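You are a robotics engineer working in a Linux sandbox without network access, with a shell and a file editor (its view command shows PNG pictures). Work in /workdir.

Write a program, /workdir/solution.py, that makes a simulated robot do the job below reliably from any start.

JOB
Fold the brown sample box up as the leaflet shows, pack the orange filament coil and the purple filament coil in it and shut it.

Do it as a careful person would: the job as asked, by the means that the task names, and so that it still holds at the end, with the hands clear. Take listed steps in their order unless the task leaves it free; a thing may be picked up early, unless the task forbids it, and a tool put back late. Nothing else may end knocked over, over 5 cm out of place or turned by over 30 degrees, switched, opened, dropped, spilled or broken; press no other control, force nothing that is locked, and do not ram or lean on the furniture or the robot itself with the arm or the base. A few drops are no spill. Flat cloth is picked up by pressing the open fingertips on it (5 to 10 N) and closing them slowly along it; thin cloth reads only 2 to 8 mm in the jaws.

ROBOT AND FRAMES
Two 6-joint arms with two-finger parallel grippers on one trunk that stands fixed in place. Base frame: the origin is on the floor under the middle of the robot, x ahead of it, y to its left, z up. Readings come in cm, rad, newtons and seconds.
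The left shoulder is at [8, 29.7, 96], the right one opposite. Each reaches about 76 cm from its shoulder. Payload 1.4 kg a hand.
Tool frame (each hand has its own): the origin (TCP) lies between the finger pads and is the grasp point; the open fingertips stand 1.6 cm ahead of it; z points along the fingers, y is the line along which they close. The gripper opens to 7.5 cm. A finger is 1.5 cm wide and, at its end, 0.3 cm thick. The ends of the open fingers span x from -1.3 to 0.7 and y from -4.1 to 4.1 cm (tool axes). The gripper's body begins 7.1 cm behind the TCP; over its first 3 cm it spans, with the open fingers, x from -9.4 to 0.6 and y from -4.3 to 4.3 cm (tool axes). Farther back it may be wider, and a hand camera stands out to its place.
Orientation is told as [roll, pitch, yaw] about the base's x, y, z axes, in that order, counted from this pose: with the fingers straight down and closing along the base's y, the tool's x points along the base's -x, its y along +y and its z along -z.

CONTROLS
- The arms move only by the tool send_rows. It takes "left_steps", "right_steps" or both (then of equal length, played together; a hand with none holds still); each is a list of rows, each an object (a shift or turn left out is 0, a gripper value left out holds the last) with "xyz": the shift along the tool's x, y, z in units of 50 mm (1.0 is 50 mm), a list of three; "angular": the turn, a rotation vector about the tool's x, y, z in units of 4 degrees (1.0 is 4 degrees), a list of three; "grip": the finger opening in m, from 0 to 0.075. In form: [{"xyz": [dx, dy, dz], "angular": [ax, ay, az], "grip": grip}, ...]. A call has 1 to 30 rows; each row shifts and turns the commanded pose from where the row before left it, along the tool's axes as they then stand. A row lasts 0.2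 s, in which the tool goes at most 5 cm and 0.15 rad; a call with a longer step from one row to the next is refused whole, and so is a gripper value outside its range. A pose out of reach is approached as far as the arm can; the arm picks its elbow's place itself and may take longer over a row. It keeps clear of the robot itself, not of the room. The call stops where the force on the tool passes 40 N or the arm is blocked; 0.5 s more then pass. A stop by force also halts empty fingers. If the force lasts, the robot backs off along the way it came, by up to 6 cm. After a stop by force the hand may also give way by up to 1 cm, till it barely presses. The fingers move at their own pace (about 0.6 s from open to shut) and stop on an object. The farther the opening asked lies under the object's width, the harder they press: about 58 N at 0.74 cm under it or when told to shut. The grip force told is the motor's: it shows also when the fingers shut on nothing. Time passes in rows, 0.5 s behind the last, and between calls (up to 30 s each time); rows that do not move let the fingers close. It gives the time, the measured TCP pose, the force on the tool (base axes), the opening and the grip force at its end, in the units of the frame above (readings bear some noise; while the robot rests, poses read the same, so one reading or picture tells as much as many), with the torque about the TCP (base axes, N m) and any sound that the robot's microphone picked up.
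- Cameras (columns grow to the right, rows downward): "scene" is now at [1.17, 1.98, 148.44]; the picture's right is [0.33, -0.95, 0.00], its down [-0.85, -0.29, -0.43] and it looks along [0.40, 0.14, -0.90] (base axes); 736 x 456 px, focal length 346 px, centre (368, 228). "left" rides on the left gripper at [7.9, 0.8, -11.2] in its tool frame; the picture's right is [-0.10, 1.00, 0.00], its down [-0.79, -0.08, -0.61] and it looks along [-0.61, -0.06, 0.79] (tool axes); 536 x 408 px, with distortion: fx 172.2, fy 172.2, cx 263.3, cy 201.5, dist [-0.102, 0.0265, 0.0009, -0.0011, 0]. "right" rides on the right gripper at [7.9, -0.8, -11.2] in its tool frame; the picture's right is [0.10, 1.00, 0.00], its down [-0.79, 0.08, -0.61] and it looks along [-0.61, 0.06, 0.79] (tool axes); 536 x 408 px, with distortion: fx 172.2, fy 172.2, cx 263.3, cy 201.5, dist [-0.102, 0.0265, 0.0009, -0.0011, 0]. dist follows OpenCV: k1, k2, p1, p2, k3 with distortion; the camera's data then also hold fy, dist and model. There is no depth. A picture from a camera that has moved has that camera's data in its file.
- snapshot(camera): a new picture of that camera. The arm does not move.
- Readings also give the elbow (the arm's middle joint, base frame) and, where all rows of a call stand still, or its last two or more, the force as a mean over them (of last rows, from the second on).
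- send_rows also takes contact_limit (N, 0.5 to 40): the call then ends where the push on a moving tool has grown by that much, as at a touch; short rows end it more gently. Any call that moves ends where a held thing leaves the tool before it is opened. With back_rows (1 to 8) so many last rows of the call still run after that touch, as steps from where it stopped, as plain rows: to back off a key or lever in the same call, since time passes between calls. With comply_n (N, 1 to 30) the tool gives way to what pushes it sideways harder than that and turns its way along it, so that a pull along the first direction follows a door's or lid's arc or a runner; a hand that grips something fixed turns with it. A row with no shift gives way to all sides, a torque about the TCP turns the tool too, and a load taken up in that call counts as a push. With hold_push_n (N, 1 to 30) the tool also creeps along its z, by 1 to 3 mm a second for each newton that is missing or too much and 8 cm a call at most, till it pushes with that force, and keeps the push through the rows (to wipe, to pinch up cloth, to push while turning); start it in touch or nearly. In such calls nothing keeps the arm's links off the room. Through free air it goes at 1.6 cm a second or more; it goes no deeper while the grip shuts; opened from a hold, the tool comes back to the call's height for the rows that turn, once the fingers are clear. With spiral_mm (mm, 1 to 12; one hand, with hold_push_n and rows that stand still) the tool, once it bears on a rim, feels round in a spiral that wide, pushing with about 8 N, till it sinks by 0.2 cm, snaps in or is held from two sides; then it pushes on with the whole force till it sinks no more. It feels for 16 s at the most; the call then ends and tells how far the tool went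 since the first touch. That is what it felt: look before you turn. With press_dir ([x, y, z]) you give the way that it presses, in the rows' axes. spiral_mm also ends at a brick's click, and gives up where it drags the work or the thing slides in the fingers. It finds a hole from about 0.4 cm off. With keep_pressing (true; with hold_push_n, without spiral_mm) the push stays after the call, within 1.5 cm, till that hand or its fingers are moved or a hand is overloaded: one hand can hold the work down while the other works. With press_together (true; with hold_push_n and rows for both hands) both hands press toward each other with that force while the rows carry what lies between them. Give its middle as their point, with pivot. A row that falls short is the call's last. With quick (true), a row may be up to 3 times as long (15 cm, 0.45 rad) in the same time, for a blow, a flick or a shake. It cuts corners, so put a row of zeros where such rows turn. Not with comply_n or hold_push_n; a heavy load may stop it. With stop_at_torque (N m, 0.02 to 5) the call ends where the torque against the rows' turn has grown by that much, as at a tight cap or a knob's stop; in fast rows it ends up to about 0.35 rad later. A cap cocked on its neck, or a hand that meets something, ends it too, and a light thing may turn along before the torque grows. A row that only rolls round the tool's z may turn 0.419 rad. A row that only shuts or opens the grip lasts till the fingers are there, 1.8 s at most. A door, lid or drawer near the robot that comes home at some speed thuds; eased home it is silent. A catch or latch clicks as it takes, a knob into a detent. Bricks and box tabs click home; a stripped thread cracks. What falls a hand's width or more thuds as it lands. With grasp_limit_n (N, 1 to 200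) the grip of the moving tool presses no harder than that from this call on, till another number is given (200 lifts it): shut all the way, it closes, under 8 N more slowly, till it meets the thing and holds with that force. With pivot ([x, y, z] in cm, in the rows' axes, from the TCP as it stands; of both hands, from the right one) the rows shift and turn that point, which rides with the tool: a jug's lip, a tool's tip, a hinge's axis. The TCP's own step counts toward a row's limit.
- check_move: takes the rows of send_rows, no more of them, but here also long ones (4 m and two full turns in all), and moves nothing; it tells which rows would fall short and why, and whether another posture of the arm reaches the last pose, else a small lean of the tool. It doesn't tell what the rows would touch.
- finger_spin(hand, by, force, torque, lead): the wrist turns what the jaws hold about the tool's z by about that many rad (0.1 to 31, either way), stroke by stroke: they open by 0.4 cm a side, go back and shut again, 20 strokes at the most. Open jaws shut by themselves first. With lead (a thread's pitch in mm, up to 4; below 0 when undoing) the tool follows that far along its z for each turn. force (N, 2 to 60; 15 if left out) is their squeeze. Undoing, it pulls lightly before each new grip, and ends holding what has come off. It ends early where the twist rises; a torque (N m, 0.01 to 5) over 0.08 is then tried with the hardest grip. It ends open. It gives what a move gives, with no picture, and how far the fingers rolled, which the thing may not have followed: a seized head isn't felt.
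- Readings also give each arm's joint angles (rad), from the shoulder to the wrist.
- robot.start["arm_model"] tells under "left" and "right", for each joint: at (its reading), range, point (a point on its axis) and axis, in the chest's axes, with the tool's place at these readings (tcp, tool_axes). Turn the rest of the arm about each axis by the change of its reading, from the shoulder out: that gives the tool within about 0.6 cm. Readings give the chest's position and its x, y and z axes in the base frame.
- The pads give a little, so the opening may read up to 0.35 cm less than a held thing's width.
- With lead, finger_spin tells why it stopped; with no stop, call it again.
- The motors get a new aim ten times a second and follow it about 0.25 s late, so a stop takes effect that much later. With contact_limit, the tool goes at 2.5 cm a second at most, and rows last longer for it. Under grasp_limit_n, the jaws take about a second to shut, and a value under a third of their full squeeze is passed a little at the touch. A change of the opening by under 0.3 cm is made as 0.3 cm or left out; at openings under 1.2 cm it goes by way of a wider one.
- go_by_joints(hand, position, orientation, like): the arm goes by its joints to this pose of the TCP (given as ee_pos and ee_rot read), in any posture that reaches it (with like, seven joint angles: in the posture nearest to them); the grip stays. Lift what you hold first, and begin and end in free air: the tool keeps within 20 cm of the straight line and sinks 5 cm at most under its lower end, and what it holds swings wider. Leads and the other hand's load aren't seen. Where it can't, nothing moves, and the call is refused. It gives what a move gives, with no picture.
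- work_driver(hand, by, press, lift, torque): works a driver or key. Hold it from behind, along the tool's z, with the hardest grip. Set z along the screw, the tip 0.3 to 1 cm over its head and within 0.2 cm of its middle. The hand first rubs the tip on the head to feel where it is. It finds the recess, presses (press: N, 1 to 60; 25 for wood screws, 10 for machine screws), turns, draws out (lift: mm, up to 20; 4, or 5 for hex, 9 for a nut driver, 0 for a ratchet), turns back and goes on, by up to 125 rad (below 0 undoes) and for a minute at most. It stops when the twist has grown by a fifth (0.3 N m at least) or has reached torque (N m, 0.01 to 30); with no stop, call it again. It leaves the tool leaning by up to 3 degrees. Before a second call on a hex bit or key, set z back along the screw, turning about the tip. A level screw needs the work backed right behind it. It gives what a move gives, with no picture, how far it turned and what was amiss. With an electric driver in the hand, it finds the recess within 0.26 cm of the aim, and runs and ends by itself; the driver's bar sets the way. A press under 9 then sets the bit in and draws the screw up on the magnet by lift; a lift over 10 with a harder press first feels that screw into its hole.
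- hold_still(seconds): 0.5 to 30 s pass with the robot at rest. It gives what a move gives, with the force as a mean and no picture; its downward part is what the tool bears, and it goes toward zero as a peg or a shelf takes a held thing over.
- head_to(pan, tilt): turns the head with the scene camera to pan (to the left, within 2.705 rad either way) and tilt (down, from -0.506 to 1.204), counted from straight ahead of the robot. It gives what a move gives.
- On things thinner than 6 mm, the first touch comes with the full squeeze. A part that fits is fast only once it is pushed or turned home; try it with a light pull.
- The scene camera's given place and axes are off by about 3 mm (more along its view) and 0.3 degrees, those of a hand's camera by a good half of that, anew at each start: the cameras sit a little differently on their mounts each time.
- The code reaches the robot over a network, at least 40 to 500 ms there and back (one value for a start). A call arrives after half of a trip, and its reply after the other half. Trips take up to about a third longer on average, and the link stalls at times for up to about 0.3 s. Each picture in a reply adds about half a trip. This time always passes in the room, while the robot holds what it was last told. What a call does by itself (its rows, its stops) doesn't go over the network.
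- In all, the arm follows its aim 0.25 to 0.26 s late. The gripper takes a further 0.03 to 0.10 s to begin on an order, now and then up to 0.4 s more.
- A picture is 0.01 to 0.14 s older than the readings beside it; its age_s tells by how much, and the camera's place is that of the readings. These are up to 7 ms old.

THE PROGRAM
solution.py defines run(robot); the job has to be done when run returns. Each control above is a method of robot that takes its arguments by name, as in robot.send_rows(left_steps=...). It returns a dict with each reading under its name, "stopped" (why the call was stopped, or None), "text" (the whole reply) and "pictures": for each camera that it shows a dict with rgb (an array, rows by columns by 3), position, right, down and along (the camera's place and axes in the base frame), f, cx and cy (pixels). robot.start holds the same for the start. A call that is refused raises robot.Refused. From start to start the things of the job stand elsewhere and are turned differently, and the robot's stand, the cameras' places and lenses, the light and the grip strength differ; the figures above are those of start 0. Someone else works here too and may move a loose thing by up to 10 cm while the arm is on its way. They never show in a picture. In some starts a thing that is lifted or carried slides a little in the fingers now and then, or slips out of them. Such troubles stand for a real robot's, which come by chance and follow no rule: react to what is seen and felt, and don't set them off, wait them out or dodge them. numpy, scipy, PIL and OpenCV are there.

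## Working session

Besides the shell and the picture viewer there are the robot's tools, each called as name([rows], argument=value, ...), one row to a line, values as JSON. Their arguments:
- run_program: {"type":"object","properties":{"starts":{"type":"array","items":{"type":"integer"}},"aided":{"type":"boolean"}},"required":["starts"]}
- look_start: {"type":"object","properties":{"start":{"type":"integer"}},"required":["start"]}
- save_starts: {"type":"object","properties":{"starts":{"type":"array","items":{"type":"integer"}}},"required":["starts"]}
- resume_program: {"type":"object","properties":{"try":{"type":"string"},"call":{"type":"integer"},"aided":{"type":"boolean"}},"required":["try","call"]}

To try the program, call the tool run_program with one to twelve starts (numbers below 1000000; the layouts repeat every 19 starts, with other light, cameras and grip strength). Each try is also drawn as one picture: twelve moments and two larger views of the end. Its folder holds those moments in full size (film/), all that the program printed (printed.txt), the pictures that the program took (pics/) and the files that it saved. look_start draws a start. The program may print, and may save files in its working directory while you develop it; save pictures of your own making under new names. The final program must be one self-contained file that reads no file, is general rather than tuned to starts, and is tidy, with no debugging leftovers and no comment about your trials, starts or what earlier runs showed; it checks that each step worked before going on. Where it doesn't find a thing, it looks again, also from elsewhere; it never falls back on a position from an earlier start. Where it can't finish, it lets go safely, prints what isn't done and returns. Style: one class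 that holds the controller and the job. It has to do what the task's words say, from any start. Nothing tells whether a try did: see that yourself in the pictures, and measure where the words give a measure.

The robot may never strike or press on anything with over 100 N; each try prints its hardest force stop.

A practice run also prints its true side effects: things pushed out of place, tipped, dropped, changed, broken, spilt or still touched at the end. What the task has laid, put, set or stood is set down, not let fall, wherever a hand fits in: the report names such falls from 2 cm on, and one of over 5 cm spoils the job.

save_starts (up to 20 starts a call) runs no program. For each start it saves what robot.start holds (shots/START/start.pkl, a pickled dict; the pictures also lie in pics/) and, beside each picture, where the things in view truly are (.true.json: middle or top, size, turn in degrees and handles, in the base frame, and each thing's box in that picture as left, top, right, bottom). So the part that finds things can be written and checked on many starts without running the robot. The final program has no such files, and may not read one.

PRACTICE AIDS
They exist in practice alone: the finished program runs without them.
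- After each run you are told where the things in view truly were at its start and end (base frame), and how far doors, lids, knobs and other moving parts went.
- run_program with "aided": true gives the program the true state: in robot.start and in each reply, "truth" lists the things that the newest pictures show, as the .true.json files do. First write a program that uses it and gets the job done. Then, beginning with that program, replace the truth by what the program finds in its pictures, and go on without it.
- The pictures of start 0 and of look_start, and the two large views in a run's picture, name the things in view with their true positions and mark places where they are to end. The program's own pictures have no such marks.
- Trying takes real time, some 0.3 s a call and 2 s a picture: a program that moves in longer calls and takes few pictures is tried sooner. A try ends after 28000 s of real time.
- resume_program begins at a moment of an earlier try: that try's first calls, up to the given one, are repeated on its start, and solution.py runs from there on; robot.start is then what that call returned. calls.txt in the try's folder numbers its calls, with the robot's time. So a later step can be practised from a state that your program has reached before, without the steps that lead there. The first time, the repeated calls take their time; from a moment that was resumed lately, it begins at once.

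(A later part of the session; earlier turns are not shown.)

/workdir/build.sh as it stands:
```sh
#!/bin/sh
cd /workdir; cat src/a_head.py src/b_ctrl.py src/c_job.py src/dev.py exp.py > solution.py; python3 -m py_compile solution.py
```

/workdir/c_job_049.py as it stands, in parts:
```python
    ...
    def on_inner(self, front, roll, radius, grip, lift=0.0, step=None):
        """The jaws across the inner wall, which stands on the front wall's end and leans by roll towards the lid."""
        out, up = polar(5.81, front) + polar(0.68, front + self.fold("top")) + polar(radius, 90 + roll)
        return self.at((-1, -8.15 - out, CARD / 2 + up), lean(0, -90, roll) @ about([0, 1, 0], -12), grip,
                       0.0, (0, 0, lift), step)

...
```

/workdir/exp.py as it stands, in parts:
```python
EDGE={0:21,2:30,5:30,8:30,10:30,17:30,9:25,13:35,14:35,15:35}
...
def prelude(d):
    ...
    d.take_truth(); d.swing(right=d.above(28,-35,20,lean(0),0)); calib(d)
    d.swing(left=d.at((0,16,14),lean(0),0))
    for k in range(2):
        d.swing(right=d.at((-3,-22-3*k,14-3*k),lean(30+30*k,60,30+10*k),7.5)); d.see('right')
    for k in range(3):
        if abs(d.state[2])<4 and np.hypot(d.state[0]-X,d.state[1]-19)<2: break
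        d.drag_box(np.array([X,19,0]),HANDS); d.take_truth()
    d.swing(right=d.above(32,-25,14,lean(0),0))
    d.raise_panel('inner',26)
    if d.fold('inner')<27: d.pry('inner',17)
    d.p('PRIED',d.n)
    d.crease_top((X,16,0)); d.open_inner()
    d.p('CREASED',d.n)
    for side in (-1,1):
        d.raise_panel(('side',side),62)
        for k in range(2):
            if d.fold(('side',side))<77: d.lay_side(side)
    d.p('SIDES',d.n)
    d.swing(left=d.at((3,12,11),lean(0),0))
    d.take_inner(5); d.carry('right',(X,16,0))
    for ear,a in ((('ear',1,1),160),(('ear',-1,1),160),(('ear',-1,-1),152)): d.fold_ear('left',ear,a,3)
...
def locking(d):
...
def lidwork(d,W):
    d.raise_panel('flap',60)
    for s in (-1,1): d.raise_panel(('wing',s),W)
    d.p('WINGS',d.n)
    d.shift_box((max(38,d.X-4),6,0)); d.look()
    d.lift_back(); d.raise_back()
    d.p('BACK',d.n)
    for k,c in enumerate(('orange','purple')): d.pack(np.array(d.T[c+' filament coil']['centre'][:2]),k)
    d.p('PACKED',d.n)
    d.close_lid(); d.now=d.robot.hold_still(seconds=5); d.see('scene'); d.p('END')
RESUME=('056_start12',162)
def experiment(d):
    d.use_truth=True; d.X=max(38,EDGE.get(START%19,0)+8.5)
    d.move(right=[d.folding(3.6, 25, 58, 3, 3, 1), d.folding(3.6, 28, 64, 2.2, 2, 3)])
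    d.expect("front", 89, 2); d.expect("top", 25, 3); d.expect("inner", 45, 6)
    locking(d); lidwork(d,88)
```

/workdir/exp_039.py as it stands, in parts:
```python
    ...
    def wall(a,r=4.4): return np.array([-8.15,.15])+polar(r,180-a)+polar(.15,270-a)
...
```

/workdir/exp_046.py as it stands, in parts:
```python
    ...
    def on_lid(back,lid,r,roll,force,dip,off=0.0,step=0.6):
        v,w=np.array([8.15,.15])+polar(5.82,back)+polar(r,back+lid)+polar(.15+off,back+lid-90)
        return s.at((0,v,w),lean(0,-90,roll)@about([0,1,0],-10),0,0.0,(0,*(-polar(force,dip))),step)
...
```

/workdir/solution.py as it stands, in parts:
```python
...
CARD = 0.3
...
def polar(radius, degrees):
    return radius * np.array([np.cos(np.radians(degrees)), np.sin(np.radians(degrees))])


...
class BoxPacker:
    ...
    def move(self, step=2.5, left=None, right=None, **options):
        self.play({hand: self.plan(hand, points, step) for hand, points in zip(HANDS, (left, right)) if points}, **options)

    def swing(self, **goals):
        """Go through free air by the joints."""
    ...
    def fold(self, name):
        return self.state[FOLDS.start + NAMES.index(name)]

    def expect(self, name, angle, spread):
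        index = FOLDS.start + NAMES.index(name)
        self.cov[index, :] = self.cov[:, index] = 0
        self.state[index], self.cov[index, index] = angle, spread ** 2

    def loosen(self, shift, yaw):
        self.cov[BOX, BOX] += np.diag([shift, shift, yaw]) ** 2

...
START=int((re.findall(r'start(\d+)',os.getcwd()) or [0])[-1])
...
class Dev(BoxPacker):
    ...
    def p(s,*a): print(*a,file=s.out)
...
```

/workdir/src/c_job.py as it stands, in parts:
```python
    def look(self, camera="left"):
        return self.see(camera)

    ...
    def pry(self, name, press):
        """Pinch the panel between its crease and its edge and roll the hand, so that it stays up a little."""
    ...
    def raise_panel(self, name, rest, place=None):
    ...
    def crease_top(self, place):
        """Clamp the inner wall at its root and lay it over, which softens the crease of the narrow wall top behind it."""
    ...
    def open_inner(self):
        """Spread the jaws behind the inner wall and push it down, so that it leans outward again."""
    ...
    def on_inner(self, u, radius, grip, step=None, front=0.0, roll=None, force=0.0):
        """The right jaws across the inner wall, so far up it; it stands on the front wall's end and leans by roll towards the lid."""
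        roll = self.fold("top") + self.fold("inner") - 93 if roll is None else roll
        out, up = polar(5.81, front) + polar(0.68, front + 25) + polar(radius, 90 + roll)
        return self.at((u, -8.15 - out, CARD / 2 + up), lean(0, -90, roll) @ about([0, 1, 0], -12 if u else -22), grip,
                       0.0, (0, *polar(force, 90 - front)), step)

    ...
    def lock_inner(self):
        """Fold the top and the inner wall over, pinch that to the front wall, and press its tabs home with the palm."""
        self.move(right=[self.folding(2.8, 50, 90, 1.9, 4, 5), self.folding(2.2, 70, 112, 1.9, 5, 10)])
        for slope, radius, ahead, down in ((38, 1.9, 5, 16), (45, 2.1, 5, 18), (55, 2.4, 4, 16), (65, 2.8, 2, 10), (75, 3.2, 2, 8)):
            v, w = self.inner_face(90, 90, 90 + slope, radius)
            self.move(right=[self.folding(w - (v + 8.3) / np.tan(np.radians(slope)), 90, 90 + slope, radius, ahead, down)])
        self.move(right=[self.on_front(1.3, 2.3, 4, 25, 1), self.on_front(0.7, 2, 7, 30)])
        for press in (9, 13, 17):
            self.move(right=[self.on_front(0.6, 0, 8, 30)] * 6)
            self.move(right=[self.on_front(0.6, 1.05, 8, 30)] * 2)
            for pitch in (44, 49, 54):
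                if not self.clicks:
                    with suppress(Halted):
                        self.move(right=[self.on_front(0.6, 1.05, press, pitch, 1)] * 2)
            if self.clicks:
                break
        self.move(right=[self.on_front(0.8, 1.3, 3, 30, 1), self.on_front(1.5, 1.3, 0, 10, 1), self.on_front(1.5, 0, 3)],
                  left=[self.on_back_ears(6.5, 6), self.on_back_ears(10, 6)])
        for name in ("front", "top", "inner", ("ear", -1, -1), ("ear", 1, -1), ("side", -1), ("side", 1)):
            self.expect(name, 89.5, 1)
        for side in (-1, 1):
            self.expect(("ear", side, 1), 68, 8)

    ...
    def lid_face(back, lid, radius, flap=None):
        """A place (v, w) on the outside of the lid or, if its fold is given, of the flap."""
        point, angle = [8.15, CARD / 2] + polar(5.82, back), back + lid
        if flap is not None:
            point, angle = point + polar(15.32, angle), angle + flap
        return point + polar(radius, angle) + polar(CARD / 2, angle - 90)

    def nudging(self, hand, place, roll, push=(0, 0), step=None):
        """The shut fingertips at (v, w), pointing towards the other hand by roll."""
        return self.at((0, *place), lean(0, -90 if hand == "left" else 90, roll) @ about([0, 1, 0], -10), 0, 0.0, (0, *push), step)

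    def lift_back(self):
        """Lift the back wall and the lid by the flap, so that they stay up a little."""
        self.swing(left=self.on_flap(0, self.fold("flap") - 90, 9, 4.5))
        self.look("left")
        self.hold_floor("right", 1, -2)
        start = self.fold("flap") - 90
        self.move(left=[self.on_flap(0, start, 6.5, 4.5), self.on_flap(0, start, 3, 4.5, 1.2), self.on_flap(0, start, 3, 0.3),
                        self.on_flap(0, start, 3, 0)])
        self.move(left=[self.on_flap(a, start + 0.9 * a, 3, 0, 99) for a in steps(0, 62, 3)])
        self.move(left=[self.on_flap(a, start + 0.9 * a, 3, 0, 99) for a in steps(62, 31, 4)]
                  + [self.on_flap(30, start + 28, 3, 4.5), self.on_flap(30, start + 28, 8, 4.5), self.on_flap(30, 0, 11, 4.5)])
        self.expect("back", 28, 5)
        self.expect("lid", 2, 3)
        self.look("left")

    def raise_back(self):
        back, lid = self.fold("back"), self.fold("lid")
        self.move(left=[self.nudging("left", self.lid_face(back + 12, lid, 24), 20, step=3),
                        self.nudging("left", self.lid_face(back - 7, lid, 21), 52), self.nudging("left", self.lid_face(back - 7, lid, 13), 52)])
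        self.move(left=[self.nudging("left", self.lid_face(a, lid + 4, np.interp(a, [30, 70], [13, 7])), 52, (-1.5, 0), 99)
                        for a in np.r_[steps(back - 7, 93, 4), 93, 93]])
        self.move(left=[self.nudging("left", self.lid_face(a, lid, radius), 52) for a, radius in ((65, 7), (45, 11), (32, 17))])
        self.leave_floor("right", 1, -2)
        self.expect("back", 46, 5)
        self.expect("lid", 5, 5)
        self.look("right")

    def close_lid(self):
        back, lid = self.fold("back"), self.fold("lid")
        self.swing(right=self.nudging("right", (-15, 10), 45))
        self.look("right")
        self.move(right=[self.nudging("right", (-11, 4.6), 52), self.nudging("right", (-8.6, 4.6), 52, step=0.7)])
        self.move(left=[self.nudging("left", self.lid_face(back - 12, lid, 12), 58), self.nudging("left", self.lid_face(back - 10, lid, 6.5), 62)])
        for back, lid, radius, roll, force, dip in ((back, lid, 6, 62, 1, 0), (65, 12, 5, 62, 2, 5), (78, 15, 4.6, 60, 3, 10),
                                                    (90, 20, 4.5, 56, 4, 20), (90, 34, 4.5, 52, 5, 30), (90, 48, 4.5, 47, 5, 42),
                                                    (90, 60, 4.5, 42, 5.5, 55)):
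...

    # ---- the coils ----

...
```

```bash
cd /workdir && python3 - <<'E'
s=open('src/c_job.py').read()
s=s.replace("polar(0.68, front + 25)","polar(0.68, front + self.fold(\"top\"))")
s=s.replace("return point + polar(radius, angle) + polar(CARD / 2, angle - 90)","return point + polar(radius, angle) + polar(CARD / 2 + 0.3, angle - 90)")
s=s.replace('''        self.expect("back", 28, 5)
        self.expect("lid", 2, 3)''','''        self.expect("back", 16, 3)
        self.expect("lid", 1, 2)''')
s=s.replace('''        self.expect("back", 46, 5)
        self.expect("lid", 5, 5)''','''        self.expect("back", 33, 4.1)
        self.expect("lid", 1, 2)''')
s=s.replace('self.expect(("ear", side, 1), 68, 8)','self.expect(("ear", side, 1), 68, 4.1)')
a=s.index("    def close_lid"); b=s.index("    # ---- the coils")
s=s[:a]+'''    def on_lid(self, lid, force, radius=6.0, step=0.6):
        return self.nudging("left", self.lid_face(90, lid, radius), 42, -polar(force, lid - 5), step)

    def lower_lid(self):
        """With the right hand against the front wall, push the back wall upright and the lid half down."""
        back, lid = self.fold("back"), self.fold("lid")
        self.swing(right=self.nudging("right", (-15, 10), 45))
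        self.look("right")
        self.move(right=[self.nudging("right", (-11, 4.6), 52), self.nudging("right", (-8.6, 4.6), 52, step=0.7)])
        self.move(left=[self.nudging("left", self.lid_face(back - 10, lid, 12), 58), self.nudging("left", self.lid_face(back - 5, lid, 6.5), 62)])
        for back, lid, radius, roll, force, dip in ((back, lid, 6, 62, 1, 0), (65, 8, 5, 62, 2, 5), (80, 10, 4.6, 60, 3, 10),
                                                    (90, 18, 4.5, 56, 3, 20), (90, 32, 4.8, 52, 3, 25), (90, 46, 5.4, 47, 2.5, 30)):
            self.move(left=[self.nudging("left", self.lid_face(back, lid, radius), roll, -polar(force, dip), 0.6)],
                      right=[self.nudging("right", (-8.55, 4.6), 52, (0.4 * polar(force, dip)[0], 0))])
        self.move(left=[self.on_lid(58, 2)])
        self.move(right=[self.nudging("right", (-12.5, 5.5), 52), self.nudging("right", (-14, 13), 45)])
        self.expect("back", 89, 1.5)
        self.expect("lid", 62, 4.1)
        self.loosen(0.8, 2)
        self.look("right")

    def tuck_flap(self):
        """Fold the flap under with the right fingertips and lead it down behind the front wall."""
        def guiding(lid, flap, push=(0, 0), step=0.5):
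            return self.nudging("right", self.lid_face(90, lid, 3.4, flap), 32, push, step)

        start, rest = self.fold("lid"), self.fold("flap")
        self.move(right=[guiding(start, rest - 30, step=2), guiding(start, rest - 4)])
        for lid, flap, push, force in ((start, rest + 12, (1, 0), 2), (start, 98, (2, 0), 2.5), (start + 1, 114, (2.5, 0), 3),
                                       (71, 112, (2.5, -0.5), 4), (76, 106, (2, -1), 5)):
            self.move(right=[guiding(lid, flap, push)], left=[self.on_lid(lid - start + 58, force)])
        self.move(left=[self.on_lid(76, 5)], right=[self.nudging("right", (-8.5, 7.8), 35, step=0.6), self.nudging("right", (-14, 12), 45)])
        self.expect("lid", 80, 4.1)
        self.expect("flap", 97, 6)
        self.loosen(0.6, 2)
        self.look("right")

    def press_lid(self):
        self.move(right=[self.nudging("right", (-9, 13), 35), self.nudging("right", self.lid_face(90, 70, 13), 30)])
        self.move(right=[self.nudging("right", self.lid_face(90, 90, 13.5), 30, (0, -4), 0.5)], left=[self.on_lid(90, 4, step=0.3)])
        self.move(right=[self.nudging("right", self.lid_face(90, 90, 13.5), 30, (0, -9))])
        self.now = self.robot.hold_still(seconds=3)
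        self.move(left=[self.on_lid(90, 0), self.nudging("left", (7, 13), 30)])
        self.move(right=[self.nudging("right", self.lid_face(90, 90, 13.5), 30), self.nudging("right", (-5.5, 8), 30, step=0.5)])
        self.move(right=[self.nudging("right", (-14, 14), 30)])

'''+s[b:]
open('src/c_job.py','w').write(s)
e=open('exp_base.py').read()
e=e.replace('''    d.raise_panel('inner',26)
    if d.fold('inner')<27: d.pry('inner',17)
    d.p('PRIED',d.n)
    d.crease_top((X,16,0)); d.open_inner()
''','''    if START in (31,2):
        d.raise_panel('inner',26)
        if d.fold('inner')<27: d.pry('inner',17)
        d.p('PRIED',d.n)
        d.crease_top((X,16,0)); d.open_inner()
    else: d.raise_panel('inner',45,(X,16,0))
''')
e=e.replace("d.raise_panel('flap',60)","d.raise_panel('flap',60 if START in (13,35) else 72)")
e=e.replace("d.close_lid(); d.now","d.lower_lid(); d.p('GUIDE',d.n); d.tuck_flap(); d.p('TUCKEDFLAP',d.n); d.press_lid(); d.now")
open('exp_base.py','w').write(e)
open('exp.py','w').write(e+'''
def experiment(d):
    d.use_truth=True; d.X=max(38,EDGE.get(START%19,0)+8.5)
    prelude(d); locking(d); lidwork(d,88)
''')
E
sh build.sh; python3 -c "import ast;ast.parse(open('solution.py').read())"; cat st.sh
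```

```text
for r in runs/$1*; do echo == $r; grep -B1 -E "^[A-Z]{3,} ?" $r/trace.txt | grep -v '^--' | sed 's/.*TRUE//; s/^#.* g[0-9.]* //' | paste - - | cut -c1-190; grep -A40 Traceback $r/trace.txt | grep -E "in [a-z_]+$|^<|Error" | sed 's/.*, in //' | tr '\n' ' ' | cut -c1-300; grep -i "click" $r/trace.txt | cut -c1-100; done
```

run_program(starts=[12,13,16,35,31,2], aided=true)

```text
start 12: the program ran to its end; ended at 749 s after 330 calls; force stops 1, the hardest at 40 N; side effects: none; picture: runs/065_start12/film.png
truly, at the start (base frame, cm): brown sample box middle [36.4, 14.1, 74.2], turned -5.0 degrees; orange filament coil middle [32.3, -21.4, 74.8], turned 78.0 degrees; brown sample box inside top [36.4, 14.3, 74.3], turned -5.0 degrees; purple filament coil middle [61.8, -16.3, 74.8], turned -154.0 degrees; brown sample box left side middle [25.9, 15.0, 74.2], turned to -0.0 degrees (shut 90.0, open 0.0); brown sample box left front ear middle [25.0, 4.3, 74.2], turned to 0.0 degrees (shut 90.0, open 0.0); brown sample box front wall middle [35.5, 3.1, 74.2], turned to 0.0 degrees (shut 90.0, open 0.0); brown sample box wall top middle [35.2, -0.1, 74.2], turned to -0.0 degrees (shut 90.0, open 0.0); brown sample box inner wall middle [35.0, -3.3, 74.2], turned to -0.0 degrees (shut 90.0, open 0.0); brown sample box left back ear middle [26.8, 25.7, 74.2], turned to -0.0 degrees (shut 90.0, open 0.0); brown sample box back wall middle [37.3, 25.2, 74.2], turned to -0.1 degrees (shut 90.0, open 0.0); brown sample box right side middle [46.9, 13.3, 74.2], turned to -0.0 degrees (shut 90.0, open 0.0); brown sample box right front ear middle [46.0, 2.5, 74.2], turned to 0.0 degrees (shut 90.0, open 0.0); brown sample box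 right back ear middle [47.8, 24.0, 74.2], turned to -0.0 degrees (shut 90.0, open 0.0); brown sample box lid middle [38.2, 35.7, 74.2], turned to 0.0 degrees (shut 90.0, open 0.0); brown sample box left lid wing middle [28.8, 36.8, 74.2], turned to -0.0 degrees (shut 90.0, open 0.0)
truly, at the end (base frame, cm): brown sample box middle [38.6, 5.9, 74.1], turned -1.0 degrees; orange filament coil middle [38.4, 6.2, 75.1], turned 57.0 degrees; brown sample box inside top [38.6, 6.1, 74.3], turned -1.0 degrees; purple filament coil middle [38.3, 6.4, 76.8], turned -168.0 degrees; brown sample box back wall middle [38.7, 14.1, 77.1], turned to 88.8 degrees (shut 90.0, open 0.0); brown sample box wall top middle [38.4, -2.0, 80.0], turned to 77.3 degrees (shut 90.0, open 0.0); brown sample box lid middle [38.6, 6.5, 79.6], turned to 93.5 degrees (shut 90.0, open 0.0); brown sample box left back ear middle [33.9, 13.4, 77.1], turned to 97.6 degrees (shut 90.0, open 0.0); brown sample box right back ear middle [43.4, 13.2, 77.0], turned to 98.8 degrees (shut 90.0, open 0.0); brown sample box front wall middle [38.4, -2.3, 77.1], turned to 89.7 degrees (shut 90.0, open 0.0); brown sample box inner wall middle [38.4, -1.6, 77.2], turned to 101.9 degrees (shut 90.0, open 0.0); brown sample box lid flap middle [38.5, -1.2, 76.9], turned to 86.5 degrees (shut 90.0, open 0.0); brown sample box left lid wing middle [31.3, 6.4, 77.4], turned to 89.0 degrees (shut 90.0, open 0.0); brown sample box left side middle [30.9, 6.0, 77.1], turned to 89.9 degrees (shut 90.0, open 0.0); brown sample box right lid wing middle [45.6, 6.1, 77.4], turned to 93.6 degrees (shut 90.0, open 0.0); brown sample box right side middle [46.2, 5.8, 77.1], turned to 90.7 degrees (shut 90.0, open 0.0)
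truly, parts that move: brown sample box left side turns from 90 (shut) to 0 (open) degrees: -0 at the start, -0 to 142.6 on the way, 89.9 at the end; brown sample box left front ear turns from 90 (shut) to 0 (open) degrees: 0 at the start, -17 to 150.4 on the way, 89.6 at the end; brown sample box front wall turns from 90 (shut) to 0 (open) degrees: 0 at the start, -2.8 to 91.8 on the way, 89.7 at the end; brown sample box wall top turns from 90 (shut) to 0 (open) degrees: -0 at the start, -1.1 to 81.5 on the way, 77.3 at the end; brown sample box inner wall turns from 90 (shut) to 0 (open) degrees: -0 at the start, -0 to 141.2 on the way, 101.9 at the end; brown sample box left back ear turns from 90 (shut) to 0 (open) degrees: -0 at the start, -16.9 to 172 on the way, 97.6 at the end; brown sample box back wall turns from 90 (shut) to 0 (open) degrees: -0.1 at the start, -0.3 to 90.8 on the way, 88.8 at the end; brown sample box right side turns from 90 (shut) to 0 (open) degrees: -0 at the start, -0 to 140 on the way, 90.7 at the end
clicked 2

start 13: the program ran to its end; ended at 465 s after 203 calls; force stops 0; side effects: sample box front is still touched; sample box inner is still touched; sample box right back ear is still touched; picture: runs/065_start13/film.png
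truly, at the start (base frame, cm): brown sample box middle [51.3, 15.1, 74.1], turned 33.0 degrees; orange filament coil middle [48.6, -16.8, 74.8], turned -157.0 degrees; brown sample box inside top [51.2, 15.3, 74.3], turned 33.0 degrees; purple filament coil middle [65.6, -14.6, 74.8], turned -63.0 degrees; brown sample box left back ear middle [36.6, 18.4, 74.1], turned to 0.0 degrees (shut 90.0, open 0.0); brown sample box left lid wing middle [31.5, 28.4, 74.1], turned to 0.0 degrees (shut 90.0, open 0.0); brown sample box back wall middle [45.3, 24.4, 74.1], turned to -0.0 degrees (shut 90.0, open 0.0); brown sample box left side middle [42.4, 9.4, 74.1], turned to -0.0 degrees (shut 90.0, open 0.0); brown sample box lid middle [39.6, 33.3, 74.1], turned to -0.0 degrees (shut 90.0, open 0.0); brown sample box lid flap middle [34.1, 41.7, 74.1], turned to 0.0 degrees (shut 90.0, open 0.0); brown sample box right back ear middle [54.3, 29.9, 74.1], turned to 0.0 degrees (shut 90.0, open 0.0); brown sample box right lid wing middle [47.3, 38.7, 74.1], turned to 0.0 degrees (shut 90.0, open 0.0); brown sample box left front ear middle [48.3, 0.4, 74.1], turned to -0.0 degrees (shut 90.0, open 0.0); brown sample box right side middle [60.2, 20.9, 74.1], turned to -0.0 degrees (shut 90.0, open 0.0); brown sample box front wall middle [57.3, 5.8, 74.1], turned to -0.0 degrees (shut 90.0, open 0.0); brown sample box wall top middle [59.1, 3.1, 74.1], turned to -0.0 degrees (shut 90.0, open 0.0)
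truly, at the end (base frame, cm): brown sample box middle [40.5, 8.0, 74.2], turned 0.0 degrees; orange filament coil middle [48.6, -16.9, 74.8], turned -156.0 degrees; brown sample box inside top [40.5, 8.1, 74.3], turned 0.0 degrees; purple filament coil middle [65.6, -14.6, 74.8], turned -63.0 degrees; brown sample box front wall middle [40.5, -0.2, 77.1], turned to 90.3 degrees (shut 90.0, open 0.0); brown sample box inner wall middle [40.5, 0.5, 77.1], turned to 96.6 degrees (shut 90.0, open 0.0); brown sample box right back ear middle [47.3, 12.9, 77.1], turned to 163.5 degrees (shut 90.0, open 0.0); brown sample box wall top middle [40.5, 0.2, 80.0], turned to 83.9 degrees (shut 90.0, open 0.0); brown sample box right front ear middle [45.2, 0.1, 77.1], turned to 89.8 degrees (shut 90.0, open 0.0); brown sample box left front ear middle [35.8, 0.2, 77.0], turned to 89.8 degrees (shut 90.0, open 0.0); brown sample box right side middle [48.2, 7.9, 77.1], turned to 89.7 degrees (shut 90.0, open 0.0); brown sample box back wall middle [40.5, 19.1, 74.2], turned to -0.0 degrees (shut 90.0, open 0.0); brown sample box left side middle [32.8, 8.0, 77.1], turned to 90.1 degrees (shut 90.0, open 0.0); brown sample box left back ear middle [35.7, 15.2, 77.0], turned to 102.1 degrees (shut 90.0, open 0.0); brown sample box right lid wing middle [50.0, 29.9, 74.2], turned to 0.2 degrees (shut 90.0, open 0.0); brown sample box lid middle [40.6, 29.6, 74.2], turned to 0.0 degrees (shut 90.0, open 0.0)
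truly, parts that move: brown sample box left back ear turns from 90 (shut) to 0 (open) degrees: 0 at the start, -13.9 to 172 on the way, 102.1 at the end; brown sample box left lid wing turns from 90 (shut) to 0 (open) degrees: 0 at the start, 0 to 0.2 on the way, 0.1 at the end; brown sample box back wall turns from 90 (shut) to 0 (open) degrees: -0 at the start, -1 to 0.4 on the way, -0 at the end; brown sample box left side turns from 90 (shut) to 0 (open) degrees: -0 at the start, -0 to 141.5 on the way, 90.1 at the end; brown sample box lid turns from 90 (shut) to 0 (open) degrees: -0 at the start, -0.5 to 0.2 on the way, 0 at the end; brown sample box lid flap turns from 90 (shut) to 0 (open) degrees: 0 at the start, 0 to 0.1 on the way, 0 at the end; brown sample box right back ear turns from 90 (shut) to 0 (open) degrees: 0 at the start, -9.7 to 172 on the way, 163.5 at the end; brown sample box right lid wing turns from 90 (shut) to 0 (open) degrees: 0 at the start, 0 to 0.2 on the way, 0.2 at the end
clicked 2
EXCEPTION

start 16: the program ran to its end; ended at 242 s after 123 calls; force stops 0; side effects: sample box is still touched; picture: runs/065_start16/film.png
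truly, at the start (base frame, cm): brown sample box middle [38.9, 18.0, 74.1], turned 15.0 degrees; orange filament coil middle [33.9, -20.4, 74.8], turned -92.0 degrees; brown sample box inside top [38.9, 18.2, 74.3], turned 15.0 degrees; purple filament coil middle [50.0, -16.6, 74.8], turned 62.0 degrees; brown sample box left side middle [28.7, 15.3, 74.1], turned to -0.0 degrees (shut 90.0, open 0.0); brown sample box left front ear middle [31.5, 4.9, 74.1], turned to -0.0 degrees (shut 90.0, open 0.0); brown sample box left back ear middle [26.0, 25.7, 74.1], turned to 0.0 degrees (shut 90.0, open 0.0); brown sample box front wall middle [41.7, 7.3, 74.1], turned to -0.0 degrees (shut 90.0, open 0.0); brown sample box back wall middle [36.1, 28.7, 74.1], turned to -0.0 degrees (shut 90.0, open 0.0); brown sample box wall top middle [42.6, 4.2, 74.1], turned to -0.0 degrees (shut 90.0, open 0.0); brown sample box inner wall middle [43.4, 1.1, 74.1], turned to -0.0 degrees (shut 90.0, open 0.0); brown sample box right side middle [49.1, 20.7, 74.1], turned to -0.0 degrees (shut 90.0, open 0.0); brown sample box right front ear middle [51.9, 10.3, 74.1], turned to -0.0 degrees (shut 90.0, open 0.0); brown sample box right back ear middle [46.4, 31.1, 74.1], turned to 0.0 degrees (shut 90.0, open 0.0); brown sample box left lid wing middle [24.2, 36.9, 74.1], turned to 0.0 degrees (shut 90.0, open 0.0); brown sample box lid middle [33.4, 38.9, 74.1], turned to -0.0 degrees (shut 90.0, open 0.0)
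truly, at the end (base frame, cm): brown sample box middle [35.8, 16.5, 74.1], turned -4.0 degrees; orange filament coil middle [33.9, -20.4, 74.8], turned -92.0 degrees; brown sample box inside top [35.8, 16.7, 74.3], turned -4.0 degrees; purple filament coil middle [50.0, -16.6, 74.8], turned 62.0 degrees; brown sample box front wall middle [35.0, 5.4, 74.2], turned to 0.1 degrees (shut 90.0, open 0.0); brown sample box left side middle [27.8, 17.1, 77.0], turned to 81.9 degrees (shut 90.0, open 0.0); brown sample box left front ear middle [26.7, 6.4, 77.0], turned to -5.8 degrees (shut 90.0, open 0.0); brown sample box wall top middle [34.8, 2.2, 74.2], turned to 0.1 degrees (shut 90.0, open 0.0); brown sample box right side middle [44.7, 15.9, 76.8], turned to 63.8 degrees (shut 90.0, open 0.0); brown sample box right back ear middle [45.5, 26.6, 76.8], turned to 0.6 degrees (shut 90.0, open 0.0); brown sample box inner wall middle [34.6, -0.2, 76.1], turned to 41.7 degrees (shut 90.0, open 0.0); brown sample box right front ear middle [44.0, 5.1, 76.8], turned to 0.3 degrees (shut 90.0, open 0.0); brown sample box back wall middle [36.6, 27.5, 74.1], turned to 0.0 degrees (shut 90.0, open 0.0); brown sample box left back ear middle [28.3, 27.8, 77.0], turned to -5.8 degrees (shut 90.0, open 0.0); brown sample box right lid wing middle [46.8, 37.7, 74.2], turned to 0.4 degrees (shut 90.0, open 0.0); brown sample box lid middle [37.4, 38.1, 74.1], turned to -0.0 degrees (shut 90.0, open 0.0)
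truly, parts that move: brown sample box left side turns from 90 (shut) to 0 (open) degrees: -0 at the start, -0 to 143.7 on the way, 81.9 at the end; brown sample box left front ear turns from 90 (shut) to 0 (open) degrees: -0 at the start, -19.7 to 0.3 on the way, -5.8 at the end; brown sample box left back ear turns from 90 (shut) to 0 (open) degrees: 0 at the start, -19.7 to 0.3 on the way, -5.8 at the end; brown sample box front wall turns from 90 (shut) to 0 (open) degrees: -0 at the start, -0.2 to 4.3 on the way, 0.1 at the end; brown sample box back wall turns from 90 (shut) to 0 (open) degrees: -0 at the start, -0.1 to 0.2 on the way, 0 at the end; brown sample box wall top turns from 90 (shut) to 0 (open) degrees: -0 at the start, -0.3 to 9.6 on the way, 0.1 at the end; brown sample box inner wall turns from 90 (shut) to 0 (open) degrees: -0 at the start, -0 to 83.1 on the way, 41.7 at the end; brown sample box right side turns from 90 (shut) to 0 (open) degrees: -0 at the start, -0 to 115.8 on the way, 63.8 at the end
EXCEPTION

start 35: the program ran to its end; ended at 414 s after 186 calls; force stops 0; side effects: sample box front is still touched; sample box inner is still touched; picture: runs/065_start35/film.png
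truly, at the start (base frame, cm): brown sample box middle [38.9, 18.0, 74.1], turned 15.0 degrees; orange filament coil middle [33.9, -20.4, 74.8], turned -92.0 degrees; brown sample box inside top [38.9, 18.2, 74.3], turned 15.0 degrees; purple filament coil middle [50.0, -16.6, 74.8], turned 62.0 degrees; brown sample box left side middle [28.7, 15.3, 74.1], turned to -0.0 degrees (shut 90.0, open 0.0); brown sample box back wall middle [36.1, 28.7, 74.1], turned to -0.0 degrees (shut 90.0, open 0.0); brown sample box left back ear middle [26.0, 25.7, 74.1], turned to 0.0 degrees (shut 90.0, open 0.0); brown sample box right side middle [49.1, 20.7, 74.1], turned to -0.0 degrees (shut 90.0, open 0.0); brown sample box front wall middle [41.7, 7.3, 74.1], turned to -0.0 degrees (shut 90.0, open 0.0); brown sample box left front ear middle [31.5, 4.9, 74.1], turned to -0.0 degrees (shut 90.0, open 0.0); brown sample box right back ear middle [46.4, 31.1, 74.1], turned to 0.0 degrees (shut 90.0, open 0.0); brown sample box lid middle [33.4, 38.9, 74.1], turned to -0.0 degrees (shut 90.0, open 0.0); brown sample box left lid wing middle [24.2, 36.9, 74.1], turned to 0.0 degrees (shut 90.0, open 0.0); brown sample box wall top middle [42.6, 4.2, 74.1], turned to -0.0 degrees (shut 90.0, open 0.0); brown sample box right front ear middle [51.9, 10.3, 74.1], turned to -0.0 degrees (shut 90.0, open 0.0); brown sample box inner wall middle [43.4, 1.1, 74.1], turned to -0.0 degrees (shut 90.0, open 0.0)
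truly, at the end (base frame, cm): brown sample box middle [38.8, 7.4, 74.2], turned 5.0 degrees; orange filament coil middle [33.9, -20.4, 74.8], turned -92.0 degrees; brown sample box inside top [38.8, 7.6, 74.3], turned 5.0 degrees; purple filament coil middle [50.0, -16.6, 74.8], turned 62.0 degrees; brown sample box front wall middle [39.5, -0.7, 77.1], turned to 90.5 degrees (shut 90.0, open 0.0); brown sample box inner wall middle [39.5, 0.0, 77.5], turned to 121.6 degrees (shut 90.0, open 0.0); brown sample box back wall middle [37.8, 18.5, 74.1], turned to 0.0 degrees (shut 90.0, open 0.0); brown sample box wall top middle [39.5, -0.4, 80.2], turned to 56.7 degrees (shut 90.0, open 0.0); brown sample box left front ear middle [34.8, -0.8, 77.1], turned to 90.0 degrees (shut 90.0, open 0.0); brown sample box right front ear middle [44.2, 0.1, 77.1], turned to 90.0 degrees (shut 90.0, open 0.0); brown sample box left back ear middle [33.0, 16.0, 77.1], turned to 65.4 degrees (shut 90.0, open 0.0); brown sample box right back ear middle [43.0, 17.0, 77.1], turned to 62.7 degrees (shut 90.0, open 0.0); brown sample box lid middle [36.8, 29.0, 74.1], turned to -0.0 degrees (shut 90.0, open 0.0); brown sample box left side middle [31.2, 6.7, 77.1], turned to 89.7 degrees (shut 90.0, open 0.0); brown sample box right side middle [46.4, 8.1, 77.1], turned to 89.5 degrees (shut 90.0, open 0.0); brown sample box left lid wing middle [27.4, 28.4, 74.2], turned to 0.2 degrees (shut 90.0, open 0.0)
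truly, parts that move: brown sample box left side turns from 90 (shut) to 0 (open) degrees: -0 at the start, -0 to 141.5 on the way, 89.7 at the end; brown sample box back wall turns from 90 (shut) to 0 (open) degrees: -0 at the start, -1.2 to 1.2 on the way, 0 at the end; brown sample box left back ear turns from 90 (shut) to 0 (open) degrees: 0 at the start, -13.9 to 159.5 on the way, 65.4 at the end; brown sample box right side turns from 90 (shut) to 0 (open) degrees: -0 at the start, -0 to 138.3 on the way, 89.5 at the end; brown sample box front wall turns from 90 (shut) to 0 (open) degrees: -0 at the start, -2.4 to 90.9 on the way, 90.5 at the end; brown sample box left front ear turns from 90 (shut) to 0 (open) degrees: -0 at the start, -13.9 to 151.1 on the way, 90 at the end; brown sample box right back ear turns from 90 (shut) to 0 (open) degrees: 0 at the start, -7.1 to 158.3 on the way, 62.7 at the end; brown sample box lid turns from 90 (shut) to 0 (open) degrees: -0 at the start, -0.6 to 0.3 on the way, -0 at the end
EXCEPTION

start 31: the program ran to its end; ended at 428 s after 184 calls; force stops 1, the hardest at 40 N; side effects: sample box is still touched; sample box inner is still touched; sample box right back ear is still touched; sample box left back ear is still touched; picture: runs/065_start31/film.png
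truly, at the start (base frame, cm): brown sample box middle [36.4, 14.1, 74.2], turned -5.0 degrees; orange filament coil middle [32.3, -21.4, 74.8], turned 78.0 degrees; brown sample box inside top [36.4, 14.3, 74.3], turned -5.0 degrees; purple filament coil middle [61.8, -16.3, 74.8], turned -154.0 degrees; brown sample box left side middle [25.9, 15.0, 74.2], turned to -0.0 degrees (shut 90.0, open 0.0); brown sample box left front ear middle [25.0, 4.3, 74.2], turned to 0.0 degrees (shut 90.0, open 0.0); brown sample box front wall middle [35.5, 3.1, 74.2], turned to 0.0 degrees (shut 90.0, open 0.0); brown sample box left back ear middle [26.8, 25.7, 74.2], turned to -0.0 degrees (shut 90.0, open 0.0); brown sample box back wall middle [37.3, 25.2, 74.2], turned to -0.1 degrees (shut 90.0, open 0.0); brown sample box wall top middle [35.2, -0.1, 74.2], turned to -0.0 degrees (shut 90.0, open 0.0); brown sample box right side middle [46.9, 13.3, 74.2], turned to -0.0 degrees (shut 90.0, open 0.0); brown sample box inner wall middle [35.0, -3.3, 74.2], turned to -0.0 degrees (shut 90.0, open 0.0); brown sample box right front ear middle [46.0, 2.5, 74.2], turned to 0.0 degrees (shut 90.0, open 0.0); brown sample box right back ear middle [47.8, 24.0, 74.2], turned to -0.0 degrees (shut 90.0, open 0.0); brown sample box lid middle [38.2, 35.7, 74.2], turned to 0.0 degrees (shut 90.0, open 0.0); brown sample box left lid wing middle [28.8, 36.8, 74.2], turned to -0.0 degrees (shut 90.0, open 0.0)
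truly, at the end (base frame, cm): brown sample box middle [39.0, 8.3, 74.1], turned 3.0 degrees; orange filament coil middle [32.3, -21.4, 74.8], turned 78.0 degrees; brown sample box inside top [39.0, 8.5, 74.3], turned 3.0 degrees; purple filament coil middle [61.8, -16.3, 74.8], turned -154.0 degrees; brown sample box front wall middle [39.5, 0.1, 77.1], turned to 89.7 degrees (shut 90.0, open 0.0); brown sample box inner wall middle [39.4, 1.0, 77.3], turned to 108.0 degrees (shut 90.0, open 0.0); brown sample box wall top middle [39.5, 0.4, 80.1], turned to 67.5 degrees (shut 90.0, open 0.0); brown sample box left front ear middle [34.8, 0.2, 77.0], turned to 89.6 degrees (shut 90.0, open 0.0); brown sample box right front ear middle [44.1, 0.7, 77.0], turned to 89.6 degrees (shut 90.0, open 0.0); brown sample box back wall middle [38.4, 19.3, 74.2], turned to 0.3 degrees (shut 90.0, open 0.0); brown sample box right back ear middle [43.8, 18.2, 77.0], turned to 50.9 degrees (shut 90.0, open 0.0); brown sample box left back ear middle [33.5, 17.3, 77.0], turned to 59.2 degrees (shut 90.0, open 0.0); brown sample box left side middle [31.5, 7.9, 77.1], turned to 91.5 degrees (shut 90.0, open 0.0); brown sample box right side middle [46.6, 8.7, 77.1], turned to 91.4 degrees (shut 90.0, open 0.0); brown sample box lid middle [37.8, 29.9, 74.2], turned to -0.4 degrees (shut 90.0, open 0.0); brown sample box right lid wing middle [47.2, 30.8, 74.2], turned to 0.4 degrees (shut 90.0, open 0.0)
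truly, parts that move: brown sample box left side turns from 90 (shut) to 0 (open) degrees: -0 at the start, -0 to 144.4 on the way, 91.5 at the end; brown sample box left front ear turns from 90 (shut) to 0 (open) degrees: 0 at the start, -21.4 to 150.1 on the way, 89.6 at the end; brown sample box front wall turns from 90 (shut) to 0 (open) degrees: 0 at the start, -1.6 to 92.8 on the way, 89.7 at the end; brown sample box left back ear turns from 90 (shut) to 0 (open) degrees: -0 at the start, -21.4 to 158.9 on the way, 59.2 at the end; brown sample box back wall turns from 90 (shut) to 0 (open) degrees: -0.1 at the start, -0.9 to 0.7 on the way, 0.3 at the end; brown sample box wall top turns from 90 (shut) to 0 (open) degrees: -0 at the start, -0.7 to 95.9 on the way, 67.5 at the end; brown sample box right side turns from 90 (shut) to 0 (open) degrees: -0 at the start, -0 to 140 on the way, 91.4 at the end; brown sample box inner wall turns from 90 (shut) to 0 (open) degrees: -0 at the start, -0 to 111.8 on the way, 108 at the end
EXCEPTION

start 2: the program ran to its end; ended at 92 s after 35 calls; force stops 1, the hardest at 40 N; side effects: sample box roll is still touched; sample box inner is still touched; picture: runs/065_start2/film.png
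truly, at the start (base frame, cm): brown sample box middle [43.1, 3.7, 74.1], turned -8.0 degrees; orange filament coil middle [42.2, -23.3, 74.8], turned -42.0 degrees; brown sample box inside top [43.1, 3.9, 74.3], turned -8.0 degrees; purple filament coil middle [64.9, -17.3, 74.8], turned 81.0 degrees; brown sample box left back ear middle [34.2, 15.8, 74.1], turned to 0.0 degrees (shut 90.0, open 0.0); brown sample box left side middle [32.7, 5.2, 74.1], turned to -0.0 degrees (shut 90.0, open 0.0); brown sample box back wall middle [44.7, 14.7, 74.1], turned to -0.0 degrees (shut 90.0, open 0.0); brown sample box left lid wing middle [36.8, 26.8, 74.1], turned to 0.0 degrees (shut 90.0, open 0.0); brown sample box left front ear middle [31.2, -5.5, 74.1], turned to -0.0 degrees (shut 90.0, open 0.0); brown sample box inner wall middle [40.7, -13.6, 74.1], turned to -0.0 degrees (shut 90.0, open 0.0); brown sample box lid middle [46.1, 25.1, 74.1], turned to 0.0 degrees (shut 90.0, open 0.0); brown sample box wall top middle [41.1, -10.5, 74.1], turned to -0.0 degrees (shut 90.0, open 0.0); brown sample box front wall middle [41.6, -7.3, 74.1], turned to -0.0 degrees (shut 90.0, open 0.0); brown sample box right back ear middle [55.1, 12.9, 74.1], turned to 0.0 degrees (shut 90.0, open 0.0); brown sample box right side middle [53.6, 2.2, 74.1], turned to -0.0 degrees (shut 90.0, open 0.0); brown sample box right lid wing middle [55.5, 24.2, 74.1], turned to 0.0 degrees (shut 90.0, open 0.0)
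truly, at the end (base frame, cm): brown sample box middle [39.3, 19.3, 74.1], turned -3.0 degrees; orange filament coil middle [42.2, -23.3, 74.8], turned -42.0 degrees; brown sample box inside top [39.3, 19.4, 74.3], turned -3.0 degrees; purple filament coil middle [64.9, -17.3, 74.8], turned 81.0 degrees; brown sample box inner wall middle [38.5, 3.3, 76.7], turned to 62.5 degrees (shut 90.0, open 0.0); brown sample box wall top middle [38.6, 5.0, 74.1], turned to 0.3 degrees (shut 90.0, open 0.0); brown sample box front wall middle [38.7, 8.2, 74.1], turned to -0.0 degrees (shut 90.0, open 0.0); brown sample box left front ear middle [28.2, 9.0, 74.2], turned to 0.1 degrees (shut 90.0, open 0.0); brown sample box right front ear middle [49.3, 8.0, 74.2], turned to 0.2 degrees (shut 90.0, open 0.0); brown sample box left side middle [28.7, 19.8, 74.2], turned to 0.1 degrees (shut 90.0, open 0.0); brown sample box right side middle [49.8, 18.7, 74.2], turned to 0.3 degrees (shut 90.0, open 0.0); brown sample box back wall middle [39.8, 30.3, 74.2], turned to 0.0 degrees (shut 90.0, open 0.0); brown sample box left back ear middle [29.3, 30.5, 74.2], turned to 0.1 degrees (shut 90.0, open 0.0); brown sample box right back ear middle [50.3, 29.5, 74.2], turned to 0.2 degrees (shut 90.0, open 0.0); brown sample box lid middle [40.3, 40.9, 74.2], turned to -0.0 degrees (shut 90.0, open 0.0); brown sample box left lid wing middle [30.9, 41.7, 74.2], turned to 0.7 degrees (shut 90.0, open 0.0)
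truly, parts that move: brown sample box left back ear turns from 90 (shut) to 0 (open) degrees: 0 at the start, 0 to 0.1 on the way, 0.1 at the end; brown sample box left side turns from 90 (shut) to 0 (open) degrees: -0 at the start, -0 to 0.2 on the way, 0.1 at the end; brown sample box back wall turns from 90 (shut) to 0 (open) degrees: -0 at the start, -0 to -0 on the way, 0 at the end; brown sample box left lid wing turns from 90 (shut) to 0 (open) degrees: 0 at the start, 0 to 0.8 on the way, 0.7 at the end; brown sample box left front ear turns from 90 (shut) to 0 (open) degrees: -0 at the start, -0 to 0.1 on the way, 0.1 at the end; brown sample box inner wall turns from 90 (shut) to 0 (open) degrees: -0 at the start, -0 to 87.5 on the way, 62.5 at the end; brown sample box lid turns from 90 (shut) to 0 (open) degrees: 0 at the start, 0 to 0 on the way, -0 at the end; brown sample box wall top turns from 90 (shut) to 0 (open) degrees: -0 at the start, -0.5 to 3.8 on the way, 0.3 at the end
EXCEPTION
```

```bash
cd /workdir; sh st.sh 065 | cut -c1-200
```

```text
== runs/065_start12
inner=44 | box(38.1,16.4,-2.5)	CREASED 44
 inner=41 Sn=80 EnF=-3? EnB=-3 Sf=80 | box(38.3,16.4,-3.3)	SIDES 112
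 inner=38 Sn=81? EnF=78 EnB=82 Sf=80 EfF=76 EfB=82 | box(38.2,8.7,2.9)	EARS 148
front=42 inner=44 Sn=77 EnF=78 EnB=82 Sf=76 EfF=76 EfB=82 | box(38.4,8.7,2.9)	LIFTED 159
front=92 top=4 inner=56 Sn=75 EnF=96 EnB=82 Sf=74 EfF=96 EfB=82 | box(38.4,8.7,2.9)	RAISED 163
front=90 top=80 inner=101 Sn=89 EnF=90 EnB=64 Sf=89 EfF=90 EfB=62 | box(38.0,8.9,3.4) tilt4	LOCK 185 2
front=90 top=78 inner=101 Sn=89 EnF=90? EnB=102 Sf=91 EfF=90 EfB=102 | box(37.2,10.0,0.2)	TUCKED 201
front=90 top=78 inner=101 flap=70 Sn=89? Wn=89 EnF=90 EnB=101 Sf=91? Wf=94 EfF=90 EfB=101 | box(36.6,10.4,1.1)	WINGS 262
 front=90 top=78 inner=101 back=31 flap=66 Sn=89? Wn=89 EnF=90 EnB=101 Sf=91? Wf=94 EfF=90 EfB=100 | box(38.2,6.5,0.4)	BACK 284
front=90 top=78 inner=101 back=31? flap=66 Sn=89 Wn=89 EnF=90 EnB=101 Sf=91 Wf=94 EfF=90 EfB=100? | box(38.2,6.5,0.2)	PACKED 300
 front=90 top=77 inner=102 back=91 lid=58 flap=71 Sn=89 Wn=89 EnF=90? EnB=101 Sf=91 Wf=94 EfF=90? EfB=100 | box(38.5,6.4,-0.4)	GUIDE 313
 front=90 top=77 inner=102 back=89 lid=85 flap=93 Sn=89 Wn=89 EnF=90? EnB=100 Sf=91 Wf=94 EfF=90? EfB=100 | box(38.5,6.0,-0.7)	TUCKEDFLAP 321
 front=90 top=77 inner=102 back=89 lid=94 flap=86 Sn=90 Wn=89 EnF=90? EnB=98 Sf=91 Wf=94 EfF=90? EfB=99 | box(38.6,5.9,-0.9)	END
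   TEXT heard: click, click
== runs/065_start13
inner=44 | box(43.7,16.7,-1.8)	CREASED 51
 inner=42 Sn=78 Sf=79 | box(41.2,17.5,-2.4)	SIDES 114
 inner=38 Sn=80 EnF=78 EnB=82 Sf=79 EfF=75 EfB=82 | box(40.3,8.6,-1.3)	EARS 150
front=41 inner=44 Sn=77 EnF=78 EnB=82 Sf=74 EfF=75 EfB=82 | box(40.3,8.7,-1.4)	LIFTED 161
front=88 top=5 inner=61 Sn=75 EnF=89 EnB=82 Sf=73 EfF=91 EfB=82 | box(40.3,8.7,-1.4)	RAISED 165
front=90 top=84 inner=96 Sn=89 EnF=90 EnB=44 Sf=89 EfF=90 EfB=71 | box(40.6,8.4,-1.3)	LOCK 193 2
run experiment locking tuck_ear move play play play <run_path>.Halted: out of reach 
   TEXT heard: click, click
== runs/065_start16
inner=44 | box(37.8,16.6,-1.6)	CREASED 62
run experiment prelude lay_side hold_floor move play play play <run_path>.Halted: out of reach 
== runs/065_start2
inner=30 | box(39.2,17.0,-3.3)	PRIED 32
run experiment prelude crease_top move play play play <run_path>.Halted: stopped in row 20 (left hand): the force on the tool passed its limit at 40 N (the readings are from after the stop); the comma
== runs/065_start31
inner=28 | box(38.1,18.1,-0.2)	PRIED 32
 top=16 inner=26 | box(38.3,16.3,0.9)	CREASED 51
 top=19 inner=28 Sn=81 EnF=-7? EnB=-7 Sf=80 | box(38.7,16.2,-2.2)	SIDES 112
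 top=16 inner=27 Sn=83? EnF=78 EnB=82 Sf=81 EfF=77 EfB=82 | box(38.8,8.6,3.8)	EARS 148
front=40 top=22 inner=31 Sn=78 EnF=78 EnB=82 Sf=76 EfF=77 EfB=82 | box(39.0,8.5,4.2)	LIFTED 159
front=91 top=25 inner=42 Sn=77 EnF=97 EnB=82 Sf=76 EfF=99 EfB=82 | box(39.0,8.5,4.2)	RAISED 163
run experiment locking lock_inner move play play play <run_path>.Halted: stopped in row 2 (right hand): the force on the tool passed its limit at 40 N (the readings are from after the stop); the comma
== runs/065_start35
inner=41 | box(37.8,16.2,-2.5)	CREASED 55
 inner=39 Sn=78 Sf=78 | box(36.6,16.2,-3.1)	SIDES 116
 inner=36 Sn=79? EnF=78 EnB=83 Sf=79 EfF=79 EfB=82 | box(39.3,8.7,5.5)	EARS 153
front=41 inner=42 Sn=76 EnF=78 EnB=83 Sf=76 EfF=79 EfB=80 | box(39.3,8.7,6.0)	LIFTED 164
front=91 top=4 inner=56 Sn=75 EnF=93 EnB=83 Sf=75 EfF=93 EfB=79 | box(39.3,8.7,6.0)	RAISED 168
run experiment locking lock_inner move play play play <run_path>.Halted: out of reach 
```

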